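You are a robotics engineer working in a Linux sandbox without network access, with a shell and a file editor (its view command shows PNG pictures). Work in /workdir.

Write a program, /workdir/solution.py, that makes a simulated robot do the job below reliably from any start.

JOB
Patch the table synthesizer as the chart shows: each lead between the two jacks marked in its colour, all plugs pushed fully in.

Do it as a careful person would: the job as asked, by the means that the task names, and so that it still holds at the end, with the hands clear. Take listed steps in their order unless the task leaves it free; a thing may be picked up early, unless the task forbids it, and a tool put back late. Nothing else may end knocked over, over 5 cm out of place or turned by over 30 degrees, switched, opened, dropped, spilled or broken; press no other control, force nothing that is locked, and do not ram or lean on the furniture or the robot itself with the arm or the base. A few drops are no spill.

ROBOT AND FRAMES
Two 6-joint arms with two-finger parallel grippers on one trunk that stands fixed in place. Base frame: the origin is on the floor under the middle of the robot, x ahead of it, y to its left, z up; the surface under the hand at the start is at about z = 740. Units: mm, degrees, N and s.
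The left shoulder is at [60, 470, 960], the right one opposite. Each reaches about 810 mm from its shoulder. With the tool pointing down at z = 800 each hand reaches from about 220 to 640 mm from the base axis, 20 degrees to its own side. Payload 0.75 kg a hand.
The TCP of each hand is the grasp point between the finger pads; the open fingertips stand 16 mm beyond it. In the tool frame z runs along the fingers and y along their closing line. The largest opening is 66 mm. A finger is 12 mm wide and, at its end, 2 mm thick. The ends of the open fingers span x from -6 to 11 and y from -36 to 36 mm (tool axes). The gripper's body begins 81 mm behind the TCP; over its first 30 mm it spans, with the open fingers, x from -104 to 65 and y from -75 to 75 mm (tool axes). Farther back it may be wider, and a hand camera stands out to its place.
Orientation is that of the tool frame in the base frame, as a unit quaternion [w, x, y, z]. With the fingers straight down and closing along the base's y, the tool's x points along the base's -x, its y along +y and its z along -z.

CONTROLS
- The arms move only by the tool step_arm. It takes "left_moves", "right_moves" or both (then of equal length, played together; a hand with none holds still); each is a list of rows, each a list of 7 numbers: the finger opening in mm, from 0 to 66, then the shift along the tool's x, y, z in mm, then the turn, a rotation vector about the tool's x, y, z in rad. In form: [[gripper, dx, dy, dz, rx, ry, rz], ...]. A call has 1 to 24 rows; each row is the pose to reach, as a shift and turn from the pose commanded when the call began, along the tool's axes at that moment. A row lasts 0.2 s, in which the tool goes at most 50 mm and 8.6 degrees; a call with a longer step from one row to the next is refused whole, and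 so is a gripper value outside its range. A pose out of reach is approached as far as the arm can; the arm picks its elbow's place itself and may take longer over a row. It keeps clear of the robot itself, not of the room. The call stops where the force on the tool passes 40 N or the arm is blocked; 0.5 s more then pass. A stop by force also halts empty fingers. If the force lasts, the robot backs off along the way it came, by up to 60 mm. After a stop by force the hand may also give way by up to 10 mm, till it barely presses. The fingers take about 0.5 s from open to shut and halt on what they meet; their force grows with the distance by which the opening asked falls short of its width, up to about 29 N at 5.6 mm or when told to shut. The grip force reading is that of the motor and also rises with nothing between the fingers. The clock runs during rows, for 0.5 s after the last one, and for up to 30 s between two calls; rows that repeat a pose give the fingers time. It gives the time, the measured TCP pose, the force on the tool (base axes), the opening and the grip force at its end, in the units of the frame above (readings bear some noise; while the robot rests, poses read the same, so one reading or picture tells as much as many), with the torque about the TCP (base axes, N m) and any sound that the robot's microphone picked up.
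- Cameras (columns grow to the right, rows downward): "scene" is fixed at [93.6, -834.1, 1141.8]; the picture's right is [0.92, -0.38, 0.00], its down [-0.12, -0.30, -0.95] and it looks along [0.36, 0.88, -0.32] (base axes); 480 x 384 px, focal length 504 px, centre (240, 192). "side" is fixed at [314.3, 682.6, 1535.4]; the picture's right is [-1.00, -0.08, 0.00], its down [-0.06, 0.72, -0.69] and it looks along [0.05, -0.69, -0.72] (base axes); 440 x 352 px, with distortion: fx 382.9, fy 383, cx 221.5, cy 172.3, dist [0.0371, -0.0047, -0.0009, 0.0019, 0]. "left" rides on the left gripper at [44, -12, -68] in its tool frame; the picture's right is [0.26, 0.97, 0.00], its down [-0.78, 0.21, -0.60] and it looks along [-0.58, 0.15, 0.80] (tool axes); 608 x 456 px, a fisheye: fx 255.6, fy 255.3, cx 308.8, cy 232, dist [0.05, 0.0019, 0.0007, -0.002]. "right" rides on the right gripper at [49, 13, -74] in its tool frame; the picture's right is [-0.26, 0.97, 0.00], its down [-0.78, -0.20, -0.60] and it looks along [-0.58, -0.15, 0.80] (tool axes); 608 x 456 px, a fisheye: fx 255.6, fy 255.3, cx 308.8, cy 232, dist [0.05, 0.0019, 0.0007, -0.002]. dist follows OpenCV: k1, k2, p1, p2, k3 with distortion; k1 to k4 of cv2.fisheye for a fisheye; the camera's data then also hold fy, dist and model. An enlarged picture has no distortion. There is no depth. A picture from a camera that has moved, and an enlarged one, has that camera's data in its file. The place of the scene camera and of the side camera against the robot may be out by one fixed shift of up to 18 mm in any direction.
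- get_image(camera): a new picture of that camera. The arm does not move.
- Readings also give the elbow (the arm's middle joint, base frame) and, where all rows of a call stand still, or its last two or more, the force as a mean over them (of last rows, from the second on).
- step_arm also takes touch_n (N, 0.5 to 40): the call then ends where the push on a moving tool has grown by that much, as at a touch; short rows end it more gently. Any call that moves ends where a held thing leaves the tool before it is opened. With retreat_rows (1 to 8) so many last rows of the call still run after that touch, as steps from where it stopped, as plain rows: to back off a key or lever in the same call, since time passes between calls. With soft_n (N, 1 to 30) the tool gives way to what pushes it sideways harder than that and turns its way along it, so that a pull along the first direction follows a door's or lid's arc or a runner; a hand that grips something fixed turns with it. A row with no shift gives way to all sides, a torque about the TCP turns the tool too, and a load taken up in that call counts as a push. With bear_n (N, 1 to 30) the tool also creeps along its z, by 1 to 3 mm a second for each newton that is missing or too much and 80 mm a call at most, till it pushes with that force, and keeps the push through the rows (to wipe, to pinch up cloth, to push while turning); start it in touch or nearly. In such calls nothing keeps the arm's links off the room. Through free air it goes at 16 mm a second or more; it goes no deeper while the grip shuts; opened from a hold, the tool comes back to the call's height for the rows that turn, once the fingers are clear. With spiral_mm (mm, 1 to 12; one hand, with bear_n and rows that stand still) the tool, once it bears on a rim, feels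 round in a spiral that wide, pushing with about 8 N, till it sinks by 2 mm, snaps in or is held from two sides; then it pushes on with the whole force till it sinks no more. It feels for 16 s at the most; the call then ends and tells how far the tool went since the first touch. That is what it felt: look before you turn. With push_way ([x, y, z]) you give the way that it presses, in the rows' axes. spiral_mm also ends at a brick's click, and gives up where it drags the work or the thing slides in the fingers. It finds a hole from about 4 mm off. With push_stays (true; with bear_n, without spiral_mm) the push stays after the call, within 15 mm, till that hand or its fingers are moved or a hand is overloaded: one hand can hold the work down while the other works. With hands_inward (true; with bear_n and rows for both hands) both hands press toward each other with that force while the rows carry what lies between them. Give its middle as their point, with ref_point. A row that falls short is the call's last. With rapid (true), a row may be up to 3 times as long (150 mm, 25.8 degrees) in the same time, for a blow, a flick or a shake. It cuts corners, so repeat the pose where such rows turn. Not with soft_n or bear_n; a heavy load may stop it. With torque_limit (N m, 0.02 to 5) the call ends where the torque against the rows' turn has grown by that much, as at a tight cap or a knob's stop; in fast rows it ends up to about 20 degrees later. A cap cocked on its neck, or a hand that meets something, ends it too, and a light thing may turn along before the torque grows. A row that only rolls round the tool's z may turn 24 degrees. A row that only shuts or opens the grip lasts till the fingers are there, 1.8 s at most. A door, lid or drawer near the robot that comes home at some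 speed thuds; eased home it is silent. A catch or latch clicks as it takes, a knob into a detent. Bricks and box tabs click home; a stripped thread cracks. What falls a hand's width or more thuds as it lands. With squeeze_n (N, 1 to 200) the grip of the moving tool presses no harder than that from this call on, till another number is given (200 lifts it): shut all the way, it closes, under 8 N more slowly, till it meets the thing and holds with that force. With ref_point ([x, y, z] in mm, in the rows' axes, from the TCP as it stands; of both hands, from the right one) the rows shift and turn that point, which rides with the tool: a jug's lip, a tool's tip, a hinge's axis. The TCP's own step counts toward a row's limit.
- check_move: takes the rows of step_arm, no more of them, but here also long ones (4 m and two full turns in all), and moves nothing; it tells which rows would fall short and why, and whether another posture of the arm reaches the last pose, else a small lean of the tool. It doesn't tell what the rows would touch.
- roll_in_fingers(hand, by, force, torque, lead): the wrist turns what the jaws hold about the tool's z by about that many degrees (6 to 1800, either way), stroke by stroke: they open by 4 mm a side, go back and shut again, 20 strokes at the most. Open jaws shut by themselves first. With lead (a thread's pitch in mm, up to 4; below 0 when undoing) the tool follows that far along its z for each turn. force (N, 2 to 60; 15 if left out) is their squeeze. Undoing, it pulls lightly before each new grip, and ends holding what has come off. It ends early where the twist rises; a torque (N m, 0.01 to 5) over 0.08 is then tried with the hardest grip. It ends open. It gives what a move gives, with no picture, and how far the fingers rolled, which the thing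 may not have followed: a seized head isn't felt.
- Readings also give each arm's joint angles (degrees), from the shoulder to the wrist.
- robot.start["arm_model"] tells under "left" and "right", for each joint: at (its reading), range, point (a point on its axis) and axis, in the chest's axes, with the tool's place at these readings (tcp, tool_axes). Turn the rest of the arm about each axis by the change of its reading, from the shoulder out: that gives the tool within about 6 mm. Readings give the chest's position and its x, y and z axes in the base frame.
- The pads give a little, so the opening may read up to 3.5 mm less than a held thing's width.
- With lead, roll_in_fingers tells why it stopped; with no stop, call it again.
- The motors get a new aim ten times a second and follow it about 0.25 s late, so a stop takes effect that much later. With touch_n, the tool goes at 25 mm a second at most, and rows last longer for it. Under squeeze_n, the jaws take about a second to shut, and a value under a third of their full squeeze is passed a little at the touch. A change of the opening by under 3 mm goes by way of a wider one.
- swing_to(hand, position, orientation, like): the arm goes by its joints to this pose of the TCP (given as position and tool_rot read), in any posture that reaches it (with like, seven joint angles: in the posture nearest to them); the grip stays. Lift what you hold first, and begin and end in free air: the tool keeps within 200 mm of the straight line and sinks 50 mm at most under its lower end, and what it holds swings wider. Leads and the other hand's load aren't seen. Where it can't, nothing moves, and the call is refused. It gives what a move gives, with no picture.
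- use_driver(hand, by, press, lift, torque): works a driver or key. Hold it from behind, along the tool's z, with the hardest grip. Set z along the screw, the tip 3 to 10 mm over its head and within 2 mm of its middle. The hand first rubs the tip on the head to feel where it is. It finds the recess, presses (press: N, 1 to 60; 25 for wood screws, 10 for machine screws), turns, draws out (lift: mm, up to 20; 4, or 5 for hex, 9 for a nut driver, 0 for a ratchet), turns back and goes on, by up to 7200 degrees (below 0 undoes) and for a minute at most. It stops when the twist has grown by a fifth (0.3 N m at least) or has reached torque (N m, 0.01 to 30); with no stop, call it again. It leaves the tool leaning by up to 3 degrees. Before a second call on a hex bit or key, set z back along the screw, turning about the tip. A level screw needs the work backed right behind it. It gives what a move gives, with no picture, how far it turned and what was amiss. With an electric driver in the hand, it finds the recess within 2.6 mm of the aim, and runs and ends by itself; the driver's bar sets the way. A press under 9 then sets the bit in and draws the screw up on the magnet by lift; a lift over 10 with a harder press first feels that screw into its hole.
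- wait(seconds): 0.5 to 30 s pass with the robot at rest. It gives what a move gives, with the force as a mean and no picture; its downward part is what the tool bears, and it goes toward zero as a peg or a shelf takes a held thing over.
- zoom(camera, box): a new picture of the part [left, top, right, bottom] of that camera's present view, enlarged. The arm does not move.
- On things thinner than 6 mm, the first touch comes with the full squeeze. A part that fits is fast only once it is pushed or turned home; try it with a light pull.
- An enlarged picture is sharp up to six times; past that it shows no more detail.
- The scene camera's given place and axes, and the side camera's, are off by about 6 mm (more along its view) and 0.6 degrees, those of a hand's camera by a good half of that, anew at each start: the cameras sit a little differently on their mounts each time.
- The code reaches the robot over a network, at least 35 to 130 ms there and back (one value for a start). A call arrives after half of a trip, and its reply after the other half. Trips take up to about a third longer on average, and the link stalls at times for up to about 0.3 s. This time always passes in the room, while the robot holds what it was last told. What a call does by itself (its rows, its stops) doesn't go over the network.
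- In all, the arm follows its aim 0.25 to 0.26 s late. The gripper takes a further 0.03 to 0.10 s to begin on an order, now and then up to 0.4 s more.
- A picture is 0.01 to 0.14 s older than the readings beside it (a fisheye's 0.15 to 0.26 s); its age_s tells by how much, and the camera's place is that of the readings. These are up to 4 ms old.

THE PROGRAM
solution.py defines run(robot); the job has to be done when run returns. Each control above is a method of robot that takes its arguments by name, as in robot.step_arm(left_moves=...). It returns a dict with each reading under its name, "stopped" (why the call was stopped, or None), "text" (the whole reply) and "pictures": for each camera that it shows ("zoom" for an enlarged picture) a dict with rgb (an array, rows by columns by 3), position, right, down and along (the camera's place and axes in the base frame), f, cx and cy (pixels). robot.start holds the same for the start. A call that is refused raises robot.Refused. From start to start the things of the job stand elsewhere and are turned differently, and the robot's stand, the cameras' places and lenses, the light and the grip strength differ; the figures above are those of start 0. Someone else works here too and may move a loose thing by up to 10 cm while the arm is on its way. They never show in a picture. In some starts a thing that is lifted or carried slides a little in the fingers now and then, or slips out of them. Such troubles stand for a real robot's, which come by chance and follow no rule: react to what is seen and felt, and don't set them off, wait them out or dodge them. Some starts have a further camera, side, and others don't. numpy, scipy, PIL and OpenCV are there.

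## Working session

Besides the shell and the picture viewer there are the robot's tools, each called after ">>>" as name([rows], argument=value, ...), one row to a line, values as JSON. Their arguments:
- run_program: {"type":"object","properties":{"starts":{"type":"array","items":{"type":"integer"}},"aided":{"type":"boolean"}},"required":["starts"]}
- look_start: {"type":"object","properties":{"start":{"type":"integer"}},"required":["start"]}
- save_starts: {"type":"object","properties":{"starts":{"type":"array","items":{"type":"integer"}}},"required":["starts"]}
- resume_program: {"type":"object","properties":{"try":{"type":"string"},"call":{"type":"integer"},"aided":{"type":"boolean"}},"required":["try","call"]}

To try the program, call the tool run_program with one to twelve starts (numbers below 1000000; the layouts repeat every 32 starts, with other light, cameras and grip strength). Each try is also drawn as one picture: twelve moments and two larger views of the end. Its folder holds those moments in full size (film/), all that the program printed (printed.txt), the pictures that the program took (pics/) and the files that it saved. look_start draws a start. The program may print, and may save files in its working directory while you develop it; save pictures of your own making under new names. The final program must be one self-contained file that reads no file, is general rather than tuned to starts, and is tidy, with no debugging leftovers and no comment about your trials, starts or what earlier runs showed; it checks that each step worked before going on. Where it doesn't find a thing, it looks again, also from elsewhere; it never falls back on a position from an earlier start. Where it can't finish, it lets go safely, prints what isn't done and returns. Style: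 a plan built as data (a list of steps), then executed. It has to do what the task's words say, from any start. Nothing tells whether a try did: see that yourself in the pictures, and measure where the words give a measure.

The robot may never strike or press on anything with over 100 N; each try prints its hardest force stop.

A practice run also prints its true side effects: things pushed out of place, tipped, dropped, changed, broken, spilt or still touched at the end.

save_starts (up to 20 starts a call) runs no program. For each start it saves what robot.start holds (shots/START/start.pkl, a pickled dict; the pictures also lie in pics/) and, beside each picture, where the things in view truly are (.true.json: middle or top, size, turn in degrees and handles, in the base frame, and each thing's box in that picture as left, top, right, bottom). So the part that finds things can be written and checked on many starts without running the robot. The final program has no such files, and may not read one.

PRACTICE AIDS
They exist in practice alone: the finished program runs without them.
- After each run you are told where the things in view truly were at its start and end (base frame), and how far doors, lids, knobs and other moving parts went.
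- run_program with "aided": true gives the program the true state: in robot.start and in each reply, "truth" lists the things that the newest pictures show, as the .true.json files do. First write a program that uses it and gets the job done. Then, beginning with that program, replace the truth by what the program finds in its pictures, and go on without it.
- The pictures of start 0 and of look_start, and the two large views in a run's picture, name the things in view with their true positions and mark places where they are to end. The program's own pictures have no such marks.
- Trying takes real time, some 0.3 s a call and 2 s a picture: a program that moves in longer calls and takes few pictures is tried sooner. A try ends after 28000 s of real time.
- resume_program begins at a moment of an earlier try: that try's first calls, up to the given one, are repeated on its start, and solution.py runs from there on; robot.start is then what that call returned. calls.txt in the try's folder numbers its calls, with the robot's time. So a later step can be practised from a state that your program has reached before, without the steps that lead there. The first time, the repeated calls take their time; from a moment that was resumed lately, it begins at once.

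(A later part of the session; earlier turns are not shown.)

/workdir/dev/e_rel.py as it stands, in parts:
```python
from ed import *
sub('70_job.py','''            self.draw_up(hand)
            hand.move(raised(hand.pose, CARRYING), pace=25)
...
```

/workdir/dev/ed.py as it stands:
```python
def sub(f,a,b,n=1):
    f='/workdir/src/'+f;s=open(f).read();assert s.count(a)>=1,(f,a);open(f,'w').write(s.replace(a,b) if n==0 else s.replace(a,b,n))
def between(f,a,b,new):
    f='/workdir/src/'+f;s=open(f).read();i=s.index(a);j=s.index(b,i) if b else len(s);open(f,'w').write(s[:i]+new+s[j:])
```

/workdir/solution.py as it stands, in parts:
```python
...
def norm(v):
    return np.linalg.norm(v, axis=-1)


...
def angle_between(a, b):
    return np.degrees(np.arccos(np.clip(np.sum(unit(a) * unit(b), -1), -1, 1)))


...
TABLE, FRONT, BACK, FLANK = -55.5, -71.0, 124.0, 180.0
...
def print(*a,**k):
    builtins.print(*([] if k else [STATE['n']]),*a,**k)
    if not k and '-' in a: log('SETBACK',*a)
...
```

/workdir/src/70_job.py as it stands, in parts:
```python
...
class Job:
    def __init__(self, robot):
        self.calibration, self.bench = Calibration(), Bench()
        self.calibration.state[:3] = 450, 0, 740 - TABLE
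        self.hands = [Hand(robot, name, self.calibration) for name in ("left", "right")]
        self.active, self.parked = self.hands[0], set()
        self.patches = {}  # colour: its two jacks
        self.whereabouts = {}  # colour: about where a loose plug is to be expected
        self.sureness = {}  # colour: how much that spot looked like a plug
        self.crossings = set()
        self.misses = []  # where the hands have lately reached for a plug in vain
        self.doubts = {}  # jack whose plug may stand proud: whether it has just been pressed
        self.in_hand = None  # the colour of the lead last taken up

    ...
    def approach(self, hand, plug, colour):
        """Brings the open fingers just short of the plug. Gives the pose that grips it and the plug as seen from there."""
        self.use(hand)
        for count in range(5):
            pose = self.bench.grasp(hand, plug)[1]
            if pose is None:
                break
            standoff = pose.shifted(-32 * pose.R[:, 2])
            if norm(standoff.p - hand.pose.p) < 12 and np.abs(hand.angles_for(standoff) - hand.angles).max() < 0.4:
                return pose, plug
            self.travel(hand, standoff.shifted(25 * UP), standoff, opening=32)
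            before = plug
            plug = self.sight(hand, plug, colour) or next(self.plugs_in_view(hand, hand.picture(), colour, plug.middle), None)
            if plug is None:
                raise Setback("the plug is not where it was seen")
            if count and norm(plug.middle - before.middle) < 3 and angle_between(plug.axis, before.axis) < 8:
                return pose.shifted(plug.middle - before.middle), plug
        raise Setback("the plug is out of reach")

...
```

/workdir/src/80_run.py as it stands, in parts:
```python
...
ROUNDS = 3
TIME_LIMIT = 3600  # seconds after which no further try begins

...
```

```bash
cd /workdir; cat src/25_gripper.py src/30_plug.py src/32_held.py src/35_chart.py
```

```text
# ---------------------------------------------------------------- the gripper's shape (tool axes)

GRIP = np.array([3.0, 0.0, 11.0])  # where the axis of a held plug passes between the pads
HINGE = np.array([8.3, 0.0, 11.0])  # the point about which a lightly held plug turns when its tail is pushed up
# The edges of a fingertip that the hand's camera sees; y counts from the pad outward.
FINGER_EDGES = np.array([[[12.8, 14.6, -9], [8.3, 2, 16]], [[8, 0, 16], [-1.55, 0, 16]],
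                         [[-1.55, 0, 16], [-10.8, 2.5, -9]]])
# A finger as tapered blocks, each given by its two end faces: z, the range of x, the range of y.
FINGER = [[(16, -1.55, 8.2, 0, 2), (-35, -20.5, 18, 5.1, 27.5)],
          [(-35, -21, 24, 5.1, 30), (-72, -31, 30, 6, 34)]]
# The rest of the hand as balls (x, y, z, radius): its rail, its bracket and its wrist.
HOUSING = np.array([(x, y, -91, 10) for x in (-22, 0, 22) for y in range(-68, 69, 17)]
                   + [(x, y, -100, 14) for x in (-50, -75, -98) for y in (-18, 18)] + [(0, 0, -150, 50), (0, 0, -220, 55)])


def corners(block):
    return np.array([(x, y, face[0]) for face in block for x in face[1:3] for y in face[3:]], float)


def finger_mask(view, tool, gap, sides=(1, -1)):
    """The pixels that the fingers cover."""
    mask = np.zeros(view.rgb.shape[:2], np.uint8)
    for side in sides:
        for block in FINGER:
            points = tool((corners(block) + [0, gap / 2, 0]) * [1, side, 1])
            pixels = view.project(np.linspace(points[:, None], points[None], 5).reshape(-1, 3))
            cv2.fillConvexPoly(mask, cv2.convexHull(np.int32(pixels)), 1)
    return cv2.dilate(mask, np.ones((3, 3)), iterations=int(view.focal[0] / 120)) > 0


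def hand_balls(gap, mount):
    """The whole hand as balls (x, y, z, radius); those of the fingers are mere points."""
    faces = np.r_[np.linspace(*FINGER[0], 8), np.linspace(*FINGER[1], 4)[1:]]
    fingers = [(x, side * (y + gap / 2), face[0], 0) for face in faces for x in np.linspace(*face[1:3], 3)
               for y in face[3:] for side in (1, -1)]
    return np.r_[fingers, HOUSING, [(*mount([0, 0, -7]), 16)]]


# ---------------------------------------------------------------- the plugs

# For each colour: the range of its hue in degrees, and the saturations at which it begins and is full.
PALETTE = {"red": (-8, 9, 0.15, 0.5), "orange": (16, 34, 0.35, 0.62), "yellow": (43, 75, 0.1, 0.4),
           "green": (105, 160, 0.12, 0.42), "blue": (200, 238, 0.2, 0.52), "purple": (255, 295, 0.1, 0.38),
           "pink": (305, 345, 0.05, 0.2)}
COLOURS = [*PALETTE, "black"]
PALE = ("yellow", "pink")  # these turn white in strong light
BODY, RADIUS, PIN, TAIL = 13.0, 6.0, 27.0, 23.0  # from the body's middle to its ends, side, tip and tail
SURE = 0.55  # the support from which a fit counts as a plug


def alike(one, other):
    """Whether a plug of one colour could be taken for one of the other."""
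    return "black" in (one, other) or (COLOURS.index(one) - COLOURS.index(other) + 1) % len(PALETTE) < 3


def colour_cast(rgb):
    """The gains of red, green and blue that tint the picture's greys warm or cool."""
    some = rgb[::4, ::4].reshape(-1, 3)
    some = np.float32(np.r_[some[(some.max(1) > 40) & (some.max(1) < 250)], np.ones((100, 3))])
    some /= some.mean(1, keepdims=True)
    greyness = some.min(1) / some.max(1) * (np.abs(some[:, 1] - 1) < 0.08)
    return np.median(some[greyness > np.clip(np.quantile(greyness, 0.9) - 0.2, 0.5, 0.7)], 0)


def exposure(rgb):
    """How near each channel is to the level at which this picture cuts it off, from 0 to 1."""
    return np.float32(rgb) / np.maximum(cv2.blur(rgb, (3, 3)).max((0, 1)), 220)


def balanced_hsv(rgb):
    """Hue, saturation and value without the picture's cast. An overexposed channel is brighter than it reads."""
    cast, glare = colour_cast(rgb), np.clip((exposure(rgb) - 0.94) / 0.045, 0, 1)
    neutral = cv2.GaussianBlur(rgb / cast / 255, (0, 0), 0.7)
    palest = neutral + glare * (neutral.max(2, keepdims=True) - neutral)
    reddest = np.dstack([palest[..., 0] * max(cast[0], 1.06) ** glare[..., 0], neutral[..., 1:]])
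    return cv2.cvtColor(reddest, cv2.COLOR_RGB2HSV)[..., 0], *cv2.split(cv2.cvtColor(palest, cv2.COLOR_RGB2HSV))[1:]


def square(pixels):
    return np.ones((int(pixels) // 2 * 2 + 3,) * 2)


def bleached(rgb, coloured, scale):
    """The overexposed strips, no wider than a plug, that run along these coloured pixels."""
    white = np.uint8(np.sum(cv2.GaussianBlur(exposure(rgb), (0, 0), 0.7) > 0.95, 2) > 1)
    strips = cv2.connectedComponents(cv2.morphologyEx(white, cv2.MORPH_TOPHAT, square(14 * scale)))[1]
    contact = np.bincount(strips.ravel(), cv2.dilate(np.uint8(coloured), square(2)).ravel())
    return (strips > 0) & (np.bincount(strips.ravel()) < 6 * scale * contact)[strips]


def colour_fields(view, hidden, colours=COLOURS, darkness=0.4):
    """For each colour, how much each pixel looks like a lead of it, from 0 to 1. NaN is unseen.

    A black lead is taken to be darker than its backdrop by at least the part `darkness`.
    """
    hue, saturation, value = balanced_hsv(view.rgb)
    chroma, scale, fields = saturation * value, view.focal[0] / (view.pose.p[2] - TABLE), {}
    for colour in colours:
        if colour == "black":
            backdrop = np.where(hidden | (chroma > 0.2), np.median(value[~hidden]), value)
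            backdrop = cv2.morphologyEx(backdrop, cv2.MORPH_OPEN, square(4 * scale))
            backdrop = cv2.morphologyEx(backdrop, cv2.MORPH_CLOSE, square(32 * scale))
            dark = np.maximum(1 - value / (backdrop + 1e-3), 0) * np.clip((0.05 + 0.25 * value - chroma) / 0.03, 0, 1) * ~hidden
            dark = cv2.morphologyEx(cv2.morphologyEx(dark, cv2.MORPH_OPEN, square(scale)), cv2.MORPH_CLOSE, square(4 * scale))
            darkest = cv2.dilate(cv2.blur(dark, square(4 * scale).shape), square(14 * scale))
            field = np.clip((dark / np.clip(darkest, darkness, 0.7) - 0.55) / 0.25, 0, 1)
        else:
            low, high, faint, full = PALETTE[colour]
            if colour == "pink":  # it is deeper and redder in the shade
                high = high + 6 * np.clip((saturation - 0.35) / 0.1, 0, 1) * (saturation < 0.62)
            off = np.abs((hue - (low + high) / 2 + 180) % 360 - 180) - (high - low) / 2
            field = np.clip(1 - off / 6, 0, 1) * np.clip((np.minimum(saturation, chroma / 0.12) - faint) / (full - faint), 0, 1)
            strongest = cv2.dilate(chroma * (field > 0.5), square(view.focal[0] / 60))
            field = np.minimum(1.5 * field, 1) * np.clip(chroma / np.maximum(0.75 * strongest, 0.05), 0, 1)
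            if colour in PALE:
                field = np.maximum(field, bleached(view.rgb, field > 0.3, scale))
            sheen = (exposure(view.rgb).max(2) > 0.88) & (off < 20) & (saturation > 0.03)
            field = np.where(sheen, cv2.morphologyEx(field, cv2.MORPH_CLOSE, square(9 * scale)), field)
        fields[colour] = np.where(hidden, np.float32("nan"), field)
    return fields


def dark_and_grey(view):
    """The pixels that could be those of a black plug, even against a dark backdrop."""
    _, saturation, value = balanced_hsv(view.rgb)
    return (value < 0.58 * np.percentile(value, 90)) & (saturation < 0.18)


def crossings(fields):
    """The pairs of colours (lower, upper) where one lead lies across another's plugs, and so cuts it in pieces."""
    shadows = cv2.dilate(np.uint8(np.any([fields[colour] > 0.5 for colour in PALETTE], 0)), np.ones((17, 17)))
    pieces = {}
    for colour, field in fields.items():
        labels = cv2.connectedComponents(cv2.erode(np.uint8(field > 0.8), np.ones((2, 2))))[1]
        areas = np.bincount(labels.ravel(), 1 - 1.3 * (colour == "black") * shadows.ravel())
        pieces[colour] = labels * (areas[labels] > 60)
    halos = {colour: cv2.dilate(np.uint8(labels > 0), np.ones((9, 9))) for colour, labels in pieces.items()}
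    ends = {colour: cv2.dilate(cv2.erode(np.uint8(labels > 0), np.ones((11, 11))), np.ones((99, 99))) * labels
            for colour, labels in pieces.items()}
    cuts = {(a, b): len(np.unique(pieces[a][halos[b] * pieces[a] > 0])) for a in fields for b in fields}
    return {(a, b) for a, b in cuts if cuts[a, b] > cuts[b, a] and np.any(ends[a] * halos[b])}


def turned_outline(view, middle, axis, sides, rims):
    """The outline of a turned part, as pairs of pixels: a point on it and one 1 mm outside.

    Sides are (place along the axis, radius); rims also tell which way they face and at what angles to sample.
    """
    middle, axis = middle[..., None, :], unit(axis)[..., None, :]
    sight = middle - view.pose.p
    side = unit(np.cross(axis, sight))
    across, forward = np.cross(side, axis), np.cross(unit(sight), side)
    along, radii = np.transpose(sides)[..., None]
    points = [middle + axis * along + side * radii * sign for sign in (1, -1)]
    normals = [side * sign + 0 * along for sign in (1, -1)]
    for place, radius, facing, degrees in rims:
        cos, sin = np.cos(np.radians(degrees))[:, None], np.sin(np.radians(degrees))[:, None]
        slant = np.sum(unit(sight + axis * place) * axis, -1, keepdims=True)
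        points.append(middle + axis * place + radius * (side * cos - across * sin * facing * np.sign(slant)))
        normals.append(unit(side * cos * np.abs(slant) + forward * sin * facing))
    points, normals = np.concatenate(points, -2), np.concatenate(normals, -2)
    return view.project(np.stack([points, points + normals], -2))


def coloured_outline(view, middle, axis):
    sides = [(a, RADIUS) for a in np.linspace(-11, 11, 7)] + [(-16, 3.6), (-19, 3.15), (-22, 2.75), (-26, 2), (-29, 2)]
    rims = [(BODY, RADIUS, 1, (20, 32, 45, 58, 122, 135, 148, 160)), (-12.3, RADIUS, -1, (20, 30, 40, 140, 150, 160))]
    return turned_outline(view, middle, axis, sides, rims)


def fine_outline(view, middle, axis):
    """The outline of a plug so near that its pin and the steps of its body show."""
    sides = ([(a, 1.75) for a in np.linspace(17, 24.5, 7)] + [(26, 1.3)] + [(a, RADIUS) for a in np.linspace(-11, 12, 10)]
             + [(a, 5.82 + 0.14 * a) for a in np.linspace(-22, -16, 5)])
    rims = [(PIN, 0.9, 1, (50, 75, 105, 130)), (BODY, RADIUS, 1, (20, 30, 40, 50, 60, 120, 130, 140, 150, 160)),
            (-12.3, RADIUS, -1, (15, 25, 35, 45, 135, 145, 155, 165)), (-TAIL, 2.6, -1, (25, 155))]
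    return turned_outline(view, middle, axis, sides, rims)


class Plug:
    """A plug's place: the middle of its body and the direction of its pin."""

    def __init__(self, middle, axis, support=0.0):
        self.middle, self.axis, self.support = np.array(middle, float), unit(axis), support

    def at(self, along):
        return self.middle + np.multiply.outer(along, self.axis)


def standing_in(view, field, jack, heights):
    """How well the field shows a plug standing in this jack, for each of these heights above home."""
    middles = JACKS[jack] + np.outer(heights + BODY, UP)
    return contrast(np.nan_to_num(field), coloured_outline(view, middles, 0 * middles - UP), 0.5)


def height_of(middles, axes):
    """How far the lowest points of plugs lie above the table or the panel."""
    ends = middles[..., None, :] + np.array([[-BODY], [BODY], [PIN]]) * axes[..., None, :]
    radii = np.array([RADIUS, RADIUS, 1]) * np.hypot(axes[..., :1], axes[..., 1:2])
    return np.min(ends[..., 2] - radii - ground_under(ends), -1)


def unrest(middles, axes):
    """How unlikely it is that plugs rest like this: sunk in, afloat or with the pin raised."""
    return 0.06 * np.tanh(np.abs(height_of(middles, axes)) / 20) + 0.2 * np.maximum(axes[..., 2], 0) ** 2


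def plug_of(values):
    """The middle and the axis of plugs given as x, y, z, bearing and dip."""
    bearing, dip = values[..., 3], values[..., 4]
    return values[..., :3], np.stack([np.cos(bearing) * np.cos(dip), np.sin(bearing) * np.cos(dip), -np.sin(dip)], -1)


def spot_plugs(view, field, plausible):
    """The thick spots of the field at plausible places, the likeliest first: score, place and guesses at a plug."""
    thickness = cv2.distanceTransform(np.uint8(np.nan_to_num(field) > 0.5), cv2.DIST_L2, 5)
    cells, radii = peaks(cv2.GaussianBlur(thickness, (0, 0), 1), 1.8, 7)
    spots = view.on_level(cells[:, ::-1], RADIUS)
    spots = np.where(ground_under(spots)[:, None] < 0, view.on_level(cells[:, ::-1], TABLE + RADIUS), spots)
    sizes = (radii + 0.5) * norm(spots - view.pose.p) / view.focal[0]
    dips, bearings, along = np.meshgrid((0, 0.4, 0.8, 1.2), np.arange(24) * np.pi / 12, (-7, 0, 7), indexing="ij")
    found = []
    for index in np.argsort(np.abs(sizes - 6.5)):
        spot, sight = spots[index], spots[index] - view.pose.p
        if not (3.8 < sizes[index] < 15 and plausible(spot)) or any(norm(spot - other[1]) < 8 for other in found):
            continue
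        guesses = np.stack(np.broadcast_arrays(*spot, bearings, dips), -1)
        guesses[..., :3] += along[..., None] * plug_of(guesses)[1] + 18 * dips[..., None] * sight / sight[2]
        guesses = guesses.reshape(4, 72, 5)
        scores = contrast(field, coloured_outline(view, *plug_of(guesses)), 2.5)
        ahead = np.cos(guesses[..., 3] - guesses[0, np.argmax(scores.max(0)), 3]) > 0
        best = [guesses[range(4), np.argmax(scores + 9 * half, 1)] for half in (ahead, ~ahead)]
        found.append((scores.max(), spot, np.concatenate(best)))
        if len(found) == 25:
            break
    return sorted((find for find in found if find[0] > 0.38), key=lambda find: -find[0])


def extent_at(view, field, spot):
    """How many mm the patch of the field that covers this spot measures across."""
    _, labels, boxes, _ = cv2.connectedComponentsWithStats(np.uint8(field > 0.5))
    column, row = np.int32(view.project(spot))
    return norm(boxes[labels[row, column], 2:4]) * norm(spot - view.pose.p) / view.focal[0]


def is_printed(view, plug):
    """Whether what seems a black plug is a jack's ring, which looks like one seen end-on, or a label."""
    ends = view.on_level(view.project(plug.at([-BODY, BODY])), 0)
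    return abs(plug.axis @ unit(plug.middle - view.pose.p)) > 0.98 or np.all(np.abs(ends - [LABELS, 0, 0]) < [5, FLANK, 1])


def find_plugs(view, field, plausible, black):
    """The loose plugs that the field of an enlarged picture shows, the surest first."""
    def outline(values):
        return coloured_outline(view, *plug_of(values))

    starts = [guesses for _, _, guesses in spot_plugs(view, field, plausible)[:5]]
    if not starts:
        return []
    values = fit_outline(outline, field, np.concatenate(starts), [20, 20, 20, 0.4, 0.25], (5, 4, 3, 2, 1.5, 1, 0.7, 0.5))
    supports = contrast(field, outline(values), 0.35) - unrest(*plug_of(values))
    plugs = []
    for index in np.argsort(-supports):
        middle, axis = plug_of(values[index])
        sight, height = middle - view.pose.p, height_of(middle, axis)
        if norm(sight) > 170 and abs(height) < 0.06 * -sight[2]:  # from afar the ground tells the distance better
            middle = middle - sight * height / sight[2]
        apart = [norm(np.cross(other.at([-8, 0, 8]) - middle, unit(sight))).min() > 8 for other in plugs]
        plug = Plug(middle, axis, min(supports[index] + 0.12 * black, 1))  # shadows blur a black plug's outline
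        if supports[index] > 0.4 and all(apart) and plausible(middle) and not (black and is_printed(view, plug)):
            plugs.append(plug)
    return plugs


def sharpness(view, pairs, tolerance, faint=0.1):
    """How clearly the picture has an edge within so many mm of each outline, from 0 to 1. A faint one counts half."""
    points, outward = pairs[..., 0, :], (pairs[..., 1, :] - pairs[..., 0, :]) * tolerance
    image = cv2.GaussianBlur(np.sqrt(np.float32(view.rgb) / 255), (0, 0), 0.7 * np.median(norm(outward[0])))
    change = norm(sample(image, points + outward) - sample(image, points - outward))
    return np.mean(change / (change + faint), -1)


def plug_by_edges(view, field, expected, seen):
    """The loose plug, near one of these two, that suits the picture's edges best; None unless the field fills it."""
    def score(values, tolerance):
        sunk = np.maximum(TABLE + RADIUS - 1.5 - values[:, 2], 0)
        return sharpness(view, fine_outline(view, *plug_of(values)), tolerance, 0.05) - unrest(*plug_of(values)) - 0.03 * sunk

    def refined(guess):
        mean = [*guess.middle, np.arctan2(guess.axis[1], guess.axis[0]), -np.arcsin(guess.axis[2])]
        return evolve(score, scatter(mean, np.array([3, 3, 5, 0.15, 0.3]), 1500), np.geomspace(1.2, 0.15, 13), 400)

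    tail, head = view.on_level(view.project(seen.at([-BODY, BODY])), ground_under(seen.middle) + RADIUS)
    lying = [Plug((head + tail) / 2, axis) for axis in (head - tail, tail - head)]
    values, support = max(map(refined, [expected, seen, *lying]), key=lambda fit: fit[1])
    plug = Plug(*plug_of(values), support)
    inside = sample(field, view.project(plug.at(np.linspace(-10, 10, 60)) + scatter(np.zeros(3), 2.5, 60)))
    return plug if np.nan_to_num(inside, nan=0.5).mean() > 0.5 else None


def slant_of(held):
    return np.degrees(np.arctan2(held.axis[0], held.axis[2]))


def find_held_plug(view, mount, expected, doubt):
    """The plug between the fingers, in tool axes, if it lies within about `doubt` degrees of the one expected."""
    view = copy.copy(view)
    view.pose = mount
    slant = np.radians(slant_of(expected))
    off, _, along = (expected.middle - HINGE) @ about_y(slant)
    mean = np.array([along, off, 0, slant, 0])
    spread = np.array([min(0.3 * doubt, 5), min(0.2 * doubt, 2), 0.4, np.radians(doubt), 0.02])

    def unpack(values):
        along, off, aside, angle, wobble = np.moveaxis(values, -1, 0)
        sin, cos = np.sin(angle), np.cos(angle)
        middle = HINGE + np.stack([along * sin + off * cos, aside, along * cos - off * sin], -1)
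        return middle, np.stack([sin, wobble, cos], -1)

    def score(guesses, tolerance):
        oddness = norm((guesses - mean) / spread) ** 2
        return sharpness(view, fine_outline(view, *unpack(guesses)), tolerance) - 0.002 * oddness

    values, support = evolve(score, scatter(mean, spread, 3000), np.geomspace(0.6, 0.1, 11), 500)
    return Plug(*unpack(values), support)


# ---------------------------------------------------------------- the chart
# It is an enlarged drawing of the panel and leans on a stand behind the synthesizer.

CHART_MARKS = 1.16 * np.r_[JACKS, KNOBS]
CHART_STAND = Pose(turn([0, -np.pi / 3, 0]), [315, 0, 51])
CHART_BOX = np.array([[-125, -220, -120], [170, 220, 4]])
# Each ink's red, green and blue as parts of the paper's.
INKS = {"red": (0.85, 0.27, 0.26), "orange": (1.1, 0.59, 0.2), "yellow": (1.06, 0.92, 0.16), "green": (0.26, 0.7, 0.37),
        "blue": (0.24, 0.42, 0.88), "purple": (0.54, 0.33, 0.8), "pink": (1.08, 0.68, 0.9), "black": (0.23, 0.22, 0.24)}


def find_discs(view, stand):
    """Bearings and roundness of all marks that would be round on a chart standing about there."""
    grid = stand(level_grid((-220, 220), (-360, 360), 0, 1))
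    ink = cv2.GaussianBlur(sample(view.rgb.min(2), view.project(grid)), (0, 0), 0.6)
    paper = cv2.dilate(ink, np.ones((27, 27)))
    discs = np.zeros((0, 3))
    for level in (0.6, 0.75):
        for outline in cv2.findContours(np.uint8(ink < level * paper), cv2.RETR_LIST, cv2.CHAIN_APPROX_NONE)[0]:
            area = -cv2.contourArea(outline, True)
            middle, reach = cv2.minEnclosingCircle(outline)
            if max(80, 0.65 * np.pi * reach ** 2) < area < 500 and np.all(norm(discs[:, :2] - middle) > 9):
                discs = np.r_[discs, [[*outline[:, 0].mean(0), area / (np.pi * reach ** 2)]]]
    return unit(view.pose.inverse()(stand((discs - [360, 220, 0])[:, [1, 0, 2]] * [1, 1, 0]))), discs[:, 2]


def locate_chart(view, stand):
    """The pose of the chart if it is found near this one."""
    bearings, roundness = find_discs(view, stand)
    if len(bearings) < 12:
        return None
    guess = stand.inverse() @ view.pose
    spread = np.array([60, 80, 4, 0.01, 0.03, 0.25])
    slopes = spread * slopes_of(lambda twist: guess.twist_to(stand.nudged(twist).inverse() @ view.pose),
                                np.zeros(6), spread * 1e-3)
    camera, pairs, lead = match_lattice(CHART_MARKS, bearings, roundness, guess,
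                                        slopes @ slopes.T + np.diag(np.repeat([25, 0.04], 3) ** 2))
    return view.pose @ camera.inverse() if len(pairs) >= 14 and lead > 10 else None


def ink_misfits(view, chart, hidden):
    """For each jack, how unlike each colour its mark is, and last how unlike an empty ring. NaN is unseen."""
    def shades(radius):
        circle = np.array([radius * heading(a) for a in range(0, 360, 20)])
        return np.median(sample(view.rgb, view.project(chart(CHART_MARKS[:len(JACKS), None] + circle))), 1) / 255

    middle, paper = shades(3), np.maximum(shades(11), shades(13))
    rim = np.min([shades(radius).mean(1) for radius in (5, 6, 7)], 0)
    glare = np.where(paper.min(1, keepdims=True) > 0.96, np.linspace(1, 2.6, 12), np.linspace(0.9, 1.25, 12))
    expected = np.minimum(paper[:, None, None] * glare[:, None, :, None] * np.array(list(INKS.values()))[:, None], 1)
    ringed = np.clip(1.5 * (middle.mean(1) - rim) / paper.mean(1) - 0.06, 0, 0.3)
    misfits = np.c_[norm(expected - middle[:, None, None]).min(2) / paper.mean(1, keepdims=True) + ringed[:, None], 0.6 - 2 * ringed]
    pixels = view.project(chart(CHART_MARKS[:len(JACKS)]))
    return np.where((view.shows(pixels, 10) & (sample(np.uint8(hidden), pixels) == 0))[:, None], misfits, np.nan)


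def patches_from(misfits):
    """The two jacks of each colour that suit these misfits best; None unless the reading is clear."""
    kinds = np.minimum(np.arange(len(JACKS)) // 2, len(INKS))
    jacks, slots = linear_sum_assignment(misfits[:, kinds])
    if np.any(misfits[jacks, kinds[slots]] > np.minimum(misfits.min(1) + 0.05, 0.4)):
        return None
    return {colour: tuple(jacks[kinds[slots] == kind]) for kind, colour in enumerate(INKS)}
```

```bash
cd /workdir; cat src/40_arm.py; cat dev/mk.sh
```

```text
# ---------------------------------------------------------------- the arms

JOINTS = [0, 1, 3, 4, 5, 6]
SOFTNESS = np.radians([0.22, 0.22, 0.25, 0.4, 0.4, 0.4]) / 1000  # per N mm


class Linkage:
    """One arm's kinematics in the base frame."""

    def __init__(self, model, chest):
        points = np.array(model["point"])
        upper = points[3] - points[1]
        self.shoulder = np.round(chest) + points[1]
        self.lengths = norm(np.array([upper, points[5] - points[3], model["tcp"] - points[5]]))
        ahead = np.cross(model["axis"][1], UP)
        self.crook = np.arctan2(upper @ ahead, upper[2]) - np.radians(model["at"][1])
        self.limits = np.radians(model["range"])[JOINTS]

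    def tool(self, q):
        waist = about_z(-q[0])
        forearm = waist @ about_y(q[1] + q[2])
        axes = forearm @ about_z(-q[3]) @ about_y(q[4]) @ about_z(-q[5])
        links = [waist @ about_y(q[1] + self.crook)[:, 2], forearm[:, 2], axes[:, 2]]
        return Pose(axes, self.shoulder + self.lengths @ links)

    def joints(self, tool):
        upper, fore, hand = self.lengths
        wrist = tool.p - hand * tool.R[:, 2] - self.shoulder
        bend = np.arccos(np.clip((wrist @ wrist - upper ** 2 - fore ** 2) / (2 * upper * fore), -1, 0.985))
        lean = np.arctan2(np.hypot(*wrist[:2]), wrist[2]) - np.arctan2(fore * np.sin(bend), upper + fore * np.cos(bend))
        waist = np.arctan2(wrist[1], wrist[0])
        m = (about_z(waist) @ about_y(lean + bend)).T @ tool.R
        return np.array([-waist, lean - self.crook, bend + self.crook, -np.arctan2(m[1, 2], m[0, 2]),
                         np.arccos(np.clip(m[2, 2], -1, 1)), -np.arctan2(m[2, 1], -m[2, 0])])

    def lags(self, q):
        """The angles by which the joints rest behind their aims after turning backward, and forward."""
        tool = self.tool(q)
        outreach = norm((tool([0, 0, -0.6 * self.lengths[2]]) - self.shoulder)[:2]) - 330
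        return np.radians([[-0.14, -0.93 - 0.0047 * outreach, -0.38, -0.13, -0.2, -0.1],
                           [0.14, 0.81 - 0.0013 * outreach, 0.38, 0.13, 0.2, 0.1]])

    def give(self, q, force):
        """The angles by which the joints give when the fingers push with this force."""
        return SOFTNESS * (force @ slopes_of(lambda angles: self.tool(angles)(HINGE), q, np.full(6, 1e-4)))


class Calibration:
    """A Kalman filter over the panel's pose and each arm's joint offsets and camera mount."""

    ARM_SPREAD = np.repeat([0.04, 6, 0.008], [6, 3, 3])

    def __init__(self):
        self.state = np.zeros(28)
        self.spread = np.r_[60, 60, 2, 0.2, self.ARM_SPREAD, self.ARM_SPREAD]
        self.covariance = np.diag(self.spread ** 2)

    @staticmethod
    def panel(state):
        return Pose(about_z(state[3]), state[:3])

    def allow_shift(self, distance):
        """Allows for the synthesizer having been pushed about this far."""
        self.covariance = self.covariance + np.diag(np.r_[distance, distance, 0, distance / 300, np.zeros(24)] ** 2)

    def expect(self, measure, noise):
        """The slopes and the covariance of something that depends on the state."""
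        slopes = slopes_of(measure, self.state, self.spread * 1e-3)
        covariance = slopes @ self.covariance @ slopes.T
        return slopes, covariance + np.diag(np.square(noise) + 0.005 * np.diag(covariance))

    def learn(self, slopes, before, change, after):
        """Takes in that the thing expected turned out changed by so much, with this covariance."""
        gain = self.covariance @ slopes.T @ np.linalg.inv(before)
        self.state = self.state + gain @ change
        self.covariance = self.covariance - gain @ (before - after) @ gain.T


#!/bin/sh
cd /workdir; cat src/[0-8]*.py dev/dbg.py "$@" > solution.py && python3 -m py_compile solution.py
```

```bash
cd /workdir/dev; PYTHONPATH=. python3 - <<'E'
from ed import *
sub('70_job.py','norm(plug.middle - before.middle) < 3 and angle_between(plug.axis, before.axis) < 8:','norm(plug.middle - before.middle) < 2 + count and angle_between(plug.axis, before.axis) < 4 + 4 * count:')
sub('70_job.py','self.calibration.state[:3] = 450, 0, 740 - TABLE','self.calibration.state[:3] = 450, 0, 740 - TABLE  # the search for the panel begins straight ahead')
sub('80_run.py','TIME_LIMIT = 3600','TIME_LIMIT = 3000')
E
cd /workdir
python3 - <<'E'
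import glob,re
parts=[open(f).read().strip('\n') for f in sorted(glob.glob('src/[0-8]*.py'))]
open('solution.py','w').write('\n\n\n'.join(parts)+'\n')
E
cat > dev/final.sh <<'E'
#!/bin/sh
cd /workdir; python3 - <<'P'
import glob
parts=[open(f).read().strip('\n') for f in sorted(glob.glob('src/[0-8]*.py'))]
open('solution.py','w').write('\n\n\n'.join(parts)+'\n')
P
python3 -m py_compile solution.py
E
sh dev/final.sh; wc solution.py; awk 'length>130' solution.py | wc -l; awk '{ if (length>m) m=length } END {print m}' solution.py
python3 - <<'E'
import ast,re,collections
s=open('/workdir/solution.py').read()
t=ast.parse(s)
names=set()
for n in ast.walk(t):
    if isinstance(n,(ast.FunctionDef,ast.ClassDef)): names.add(n.name)
for n in t.body:
    if isinstance(n,ast.Assign):
        for x in ast.walk(n.targets[0]):
            if isinstance(x,ast.Name): names.add(x.id)
for n in sorted(names):
    if len(re.findall(r'\b'+n+r'\b',s))<2: print('unused',n)
print([w for w in ('open(','truth','pickle','imwrite','debug','trial','TODO') if w in s])
E
mkdir -p old/src14; cp src/* old/src14/; cp solution.py old/final_a.py
```

```text
 1829 11839 95807 solution.py
1
133
unused __call__
unused __matmul__
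unused __str__
[]
```

```bash
cd /workdir; cmp solution.py old/final_a.py && echo same; grep -n "2 + count\|TIME_LIMIT =" solution.py; ls runs | tail -2
```

```text
same
1402:            if count and norm(plug.middle - before.middle) < 2 + count and angle_between(plug.axis, before.axis) < 4 + 4 * count:
1800:TIME_LIMIT = 3000  # seconds after which no further try begins
039_start470
039_start471
```

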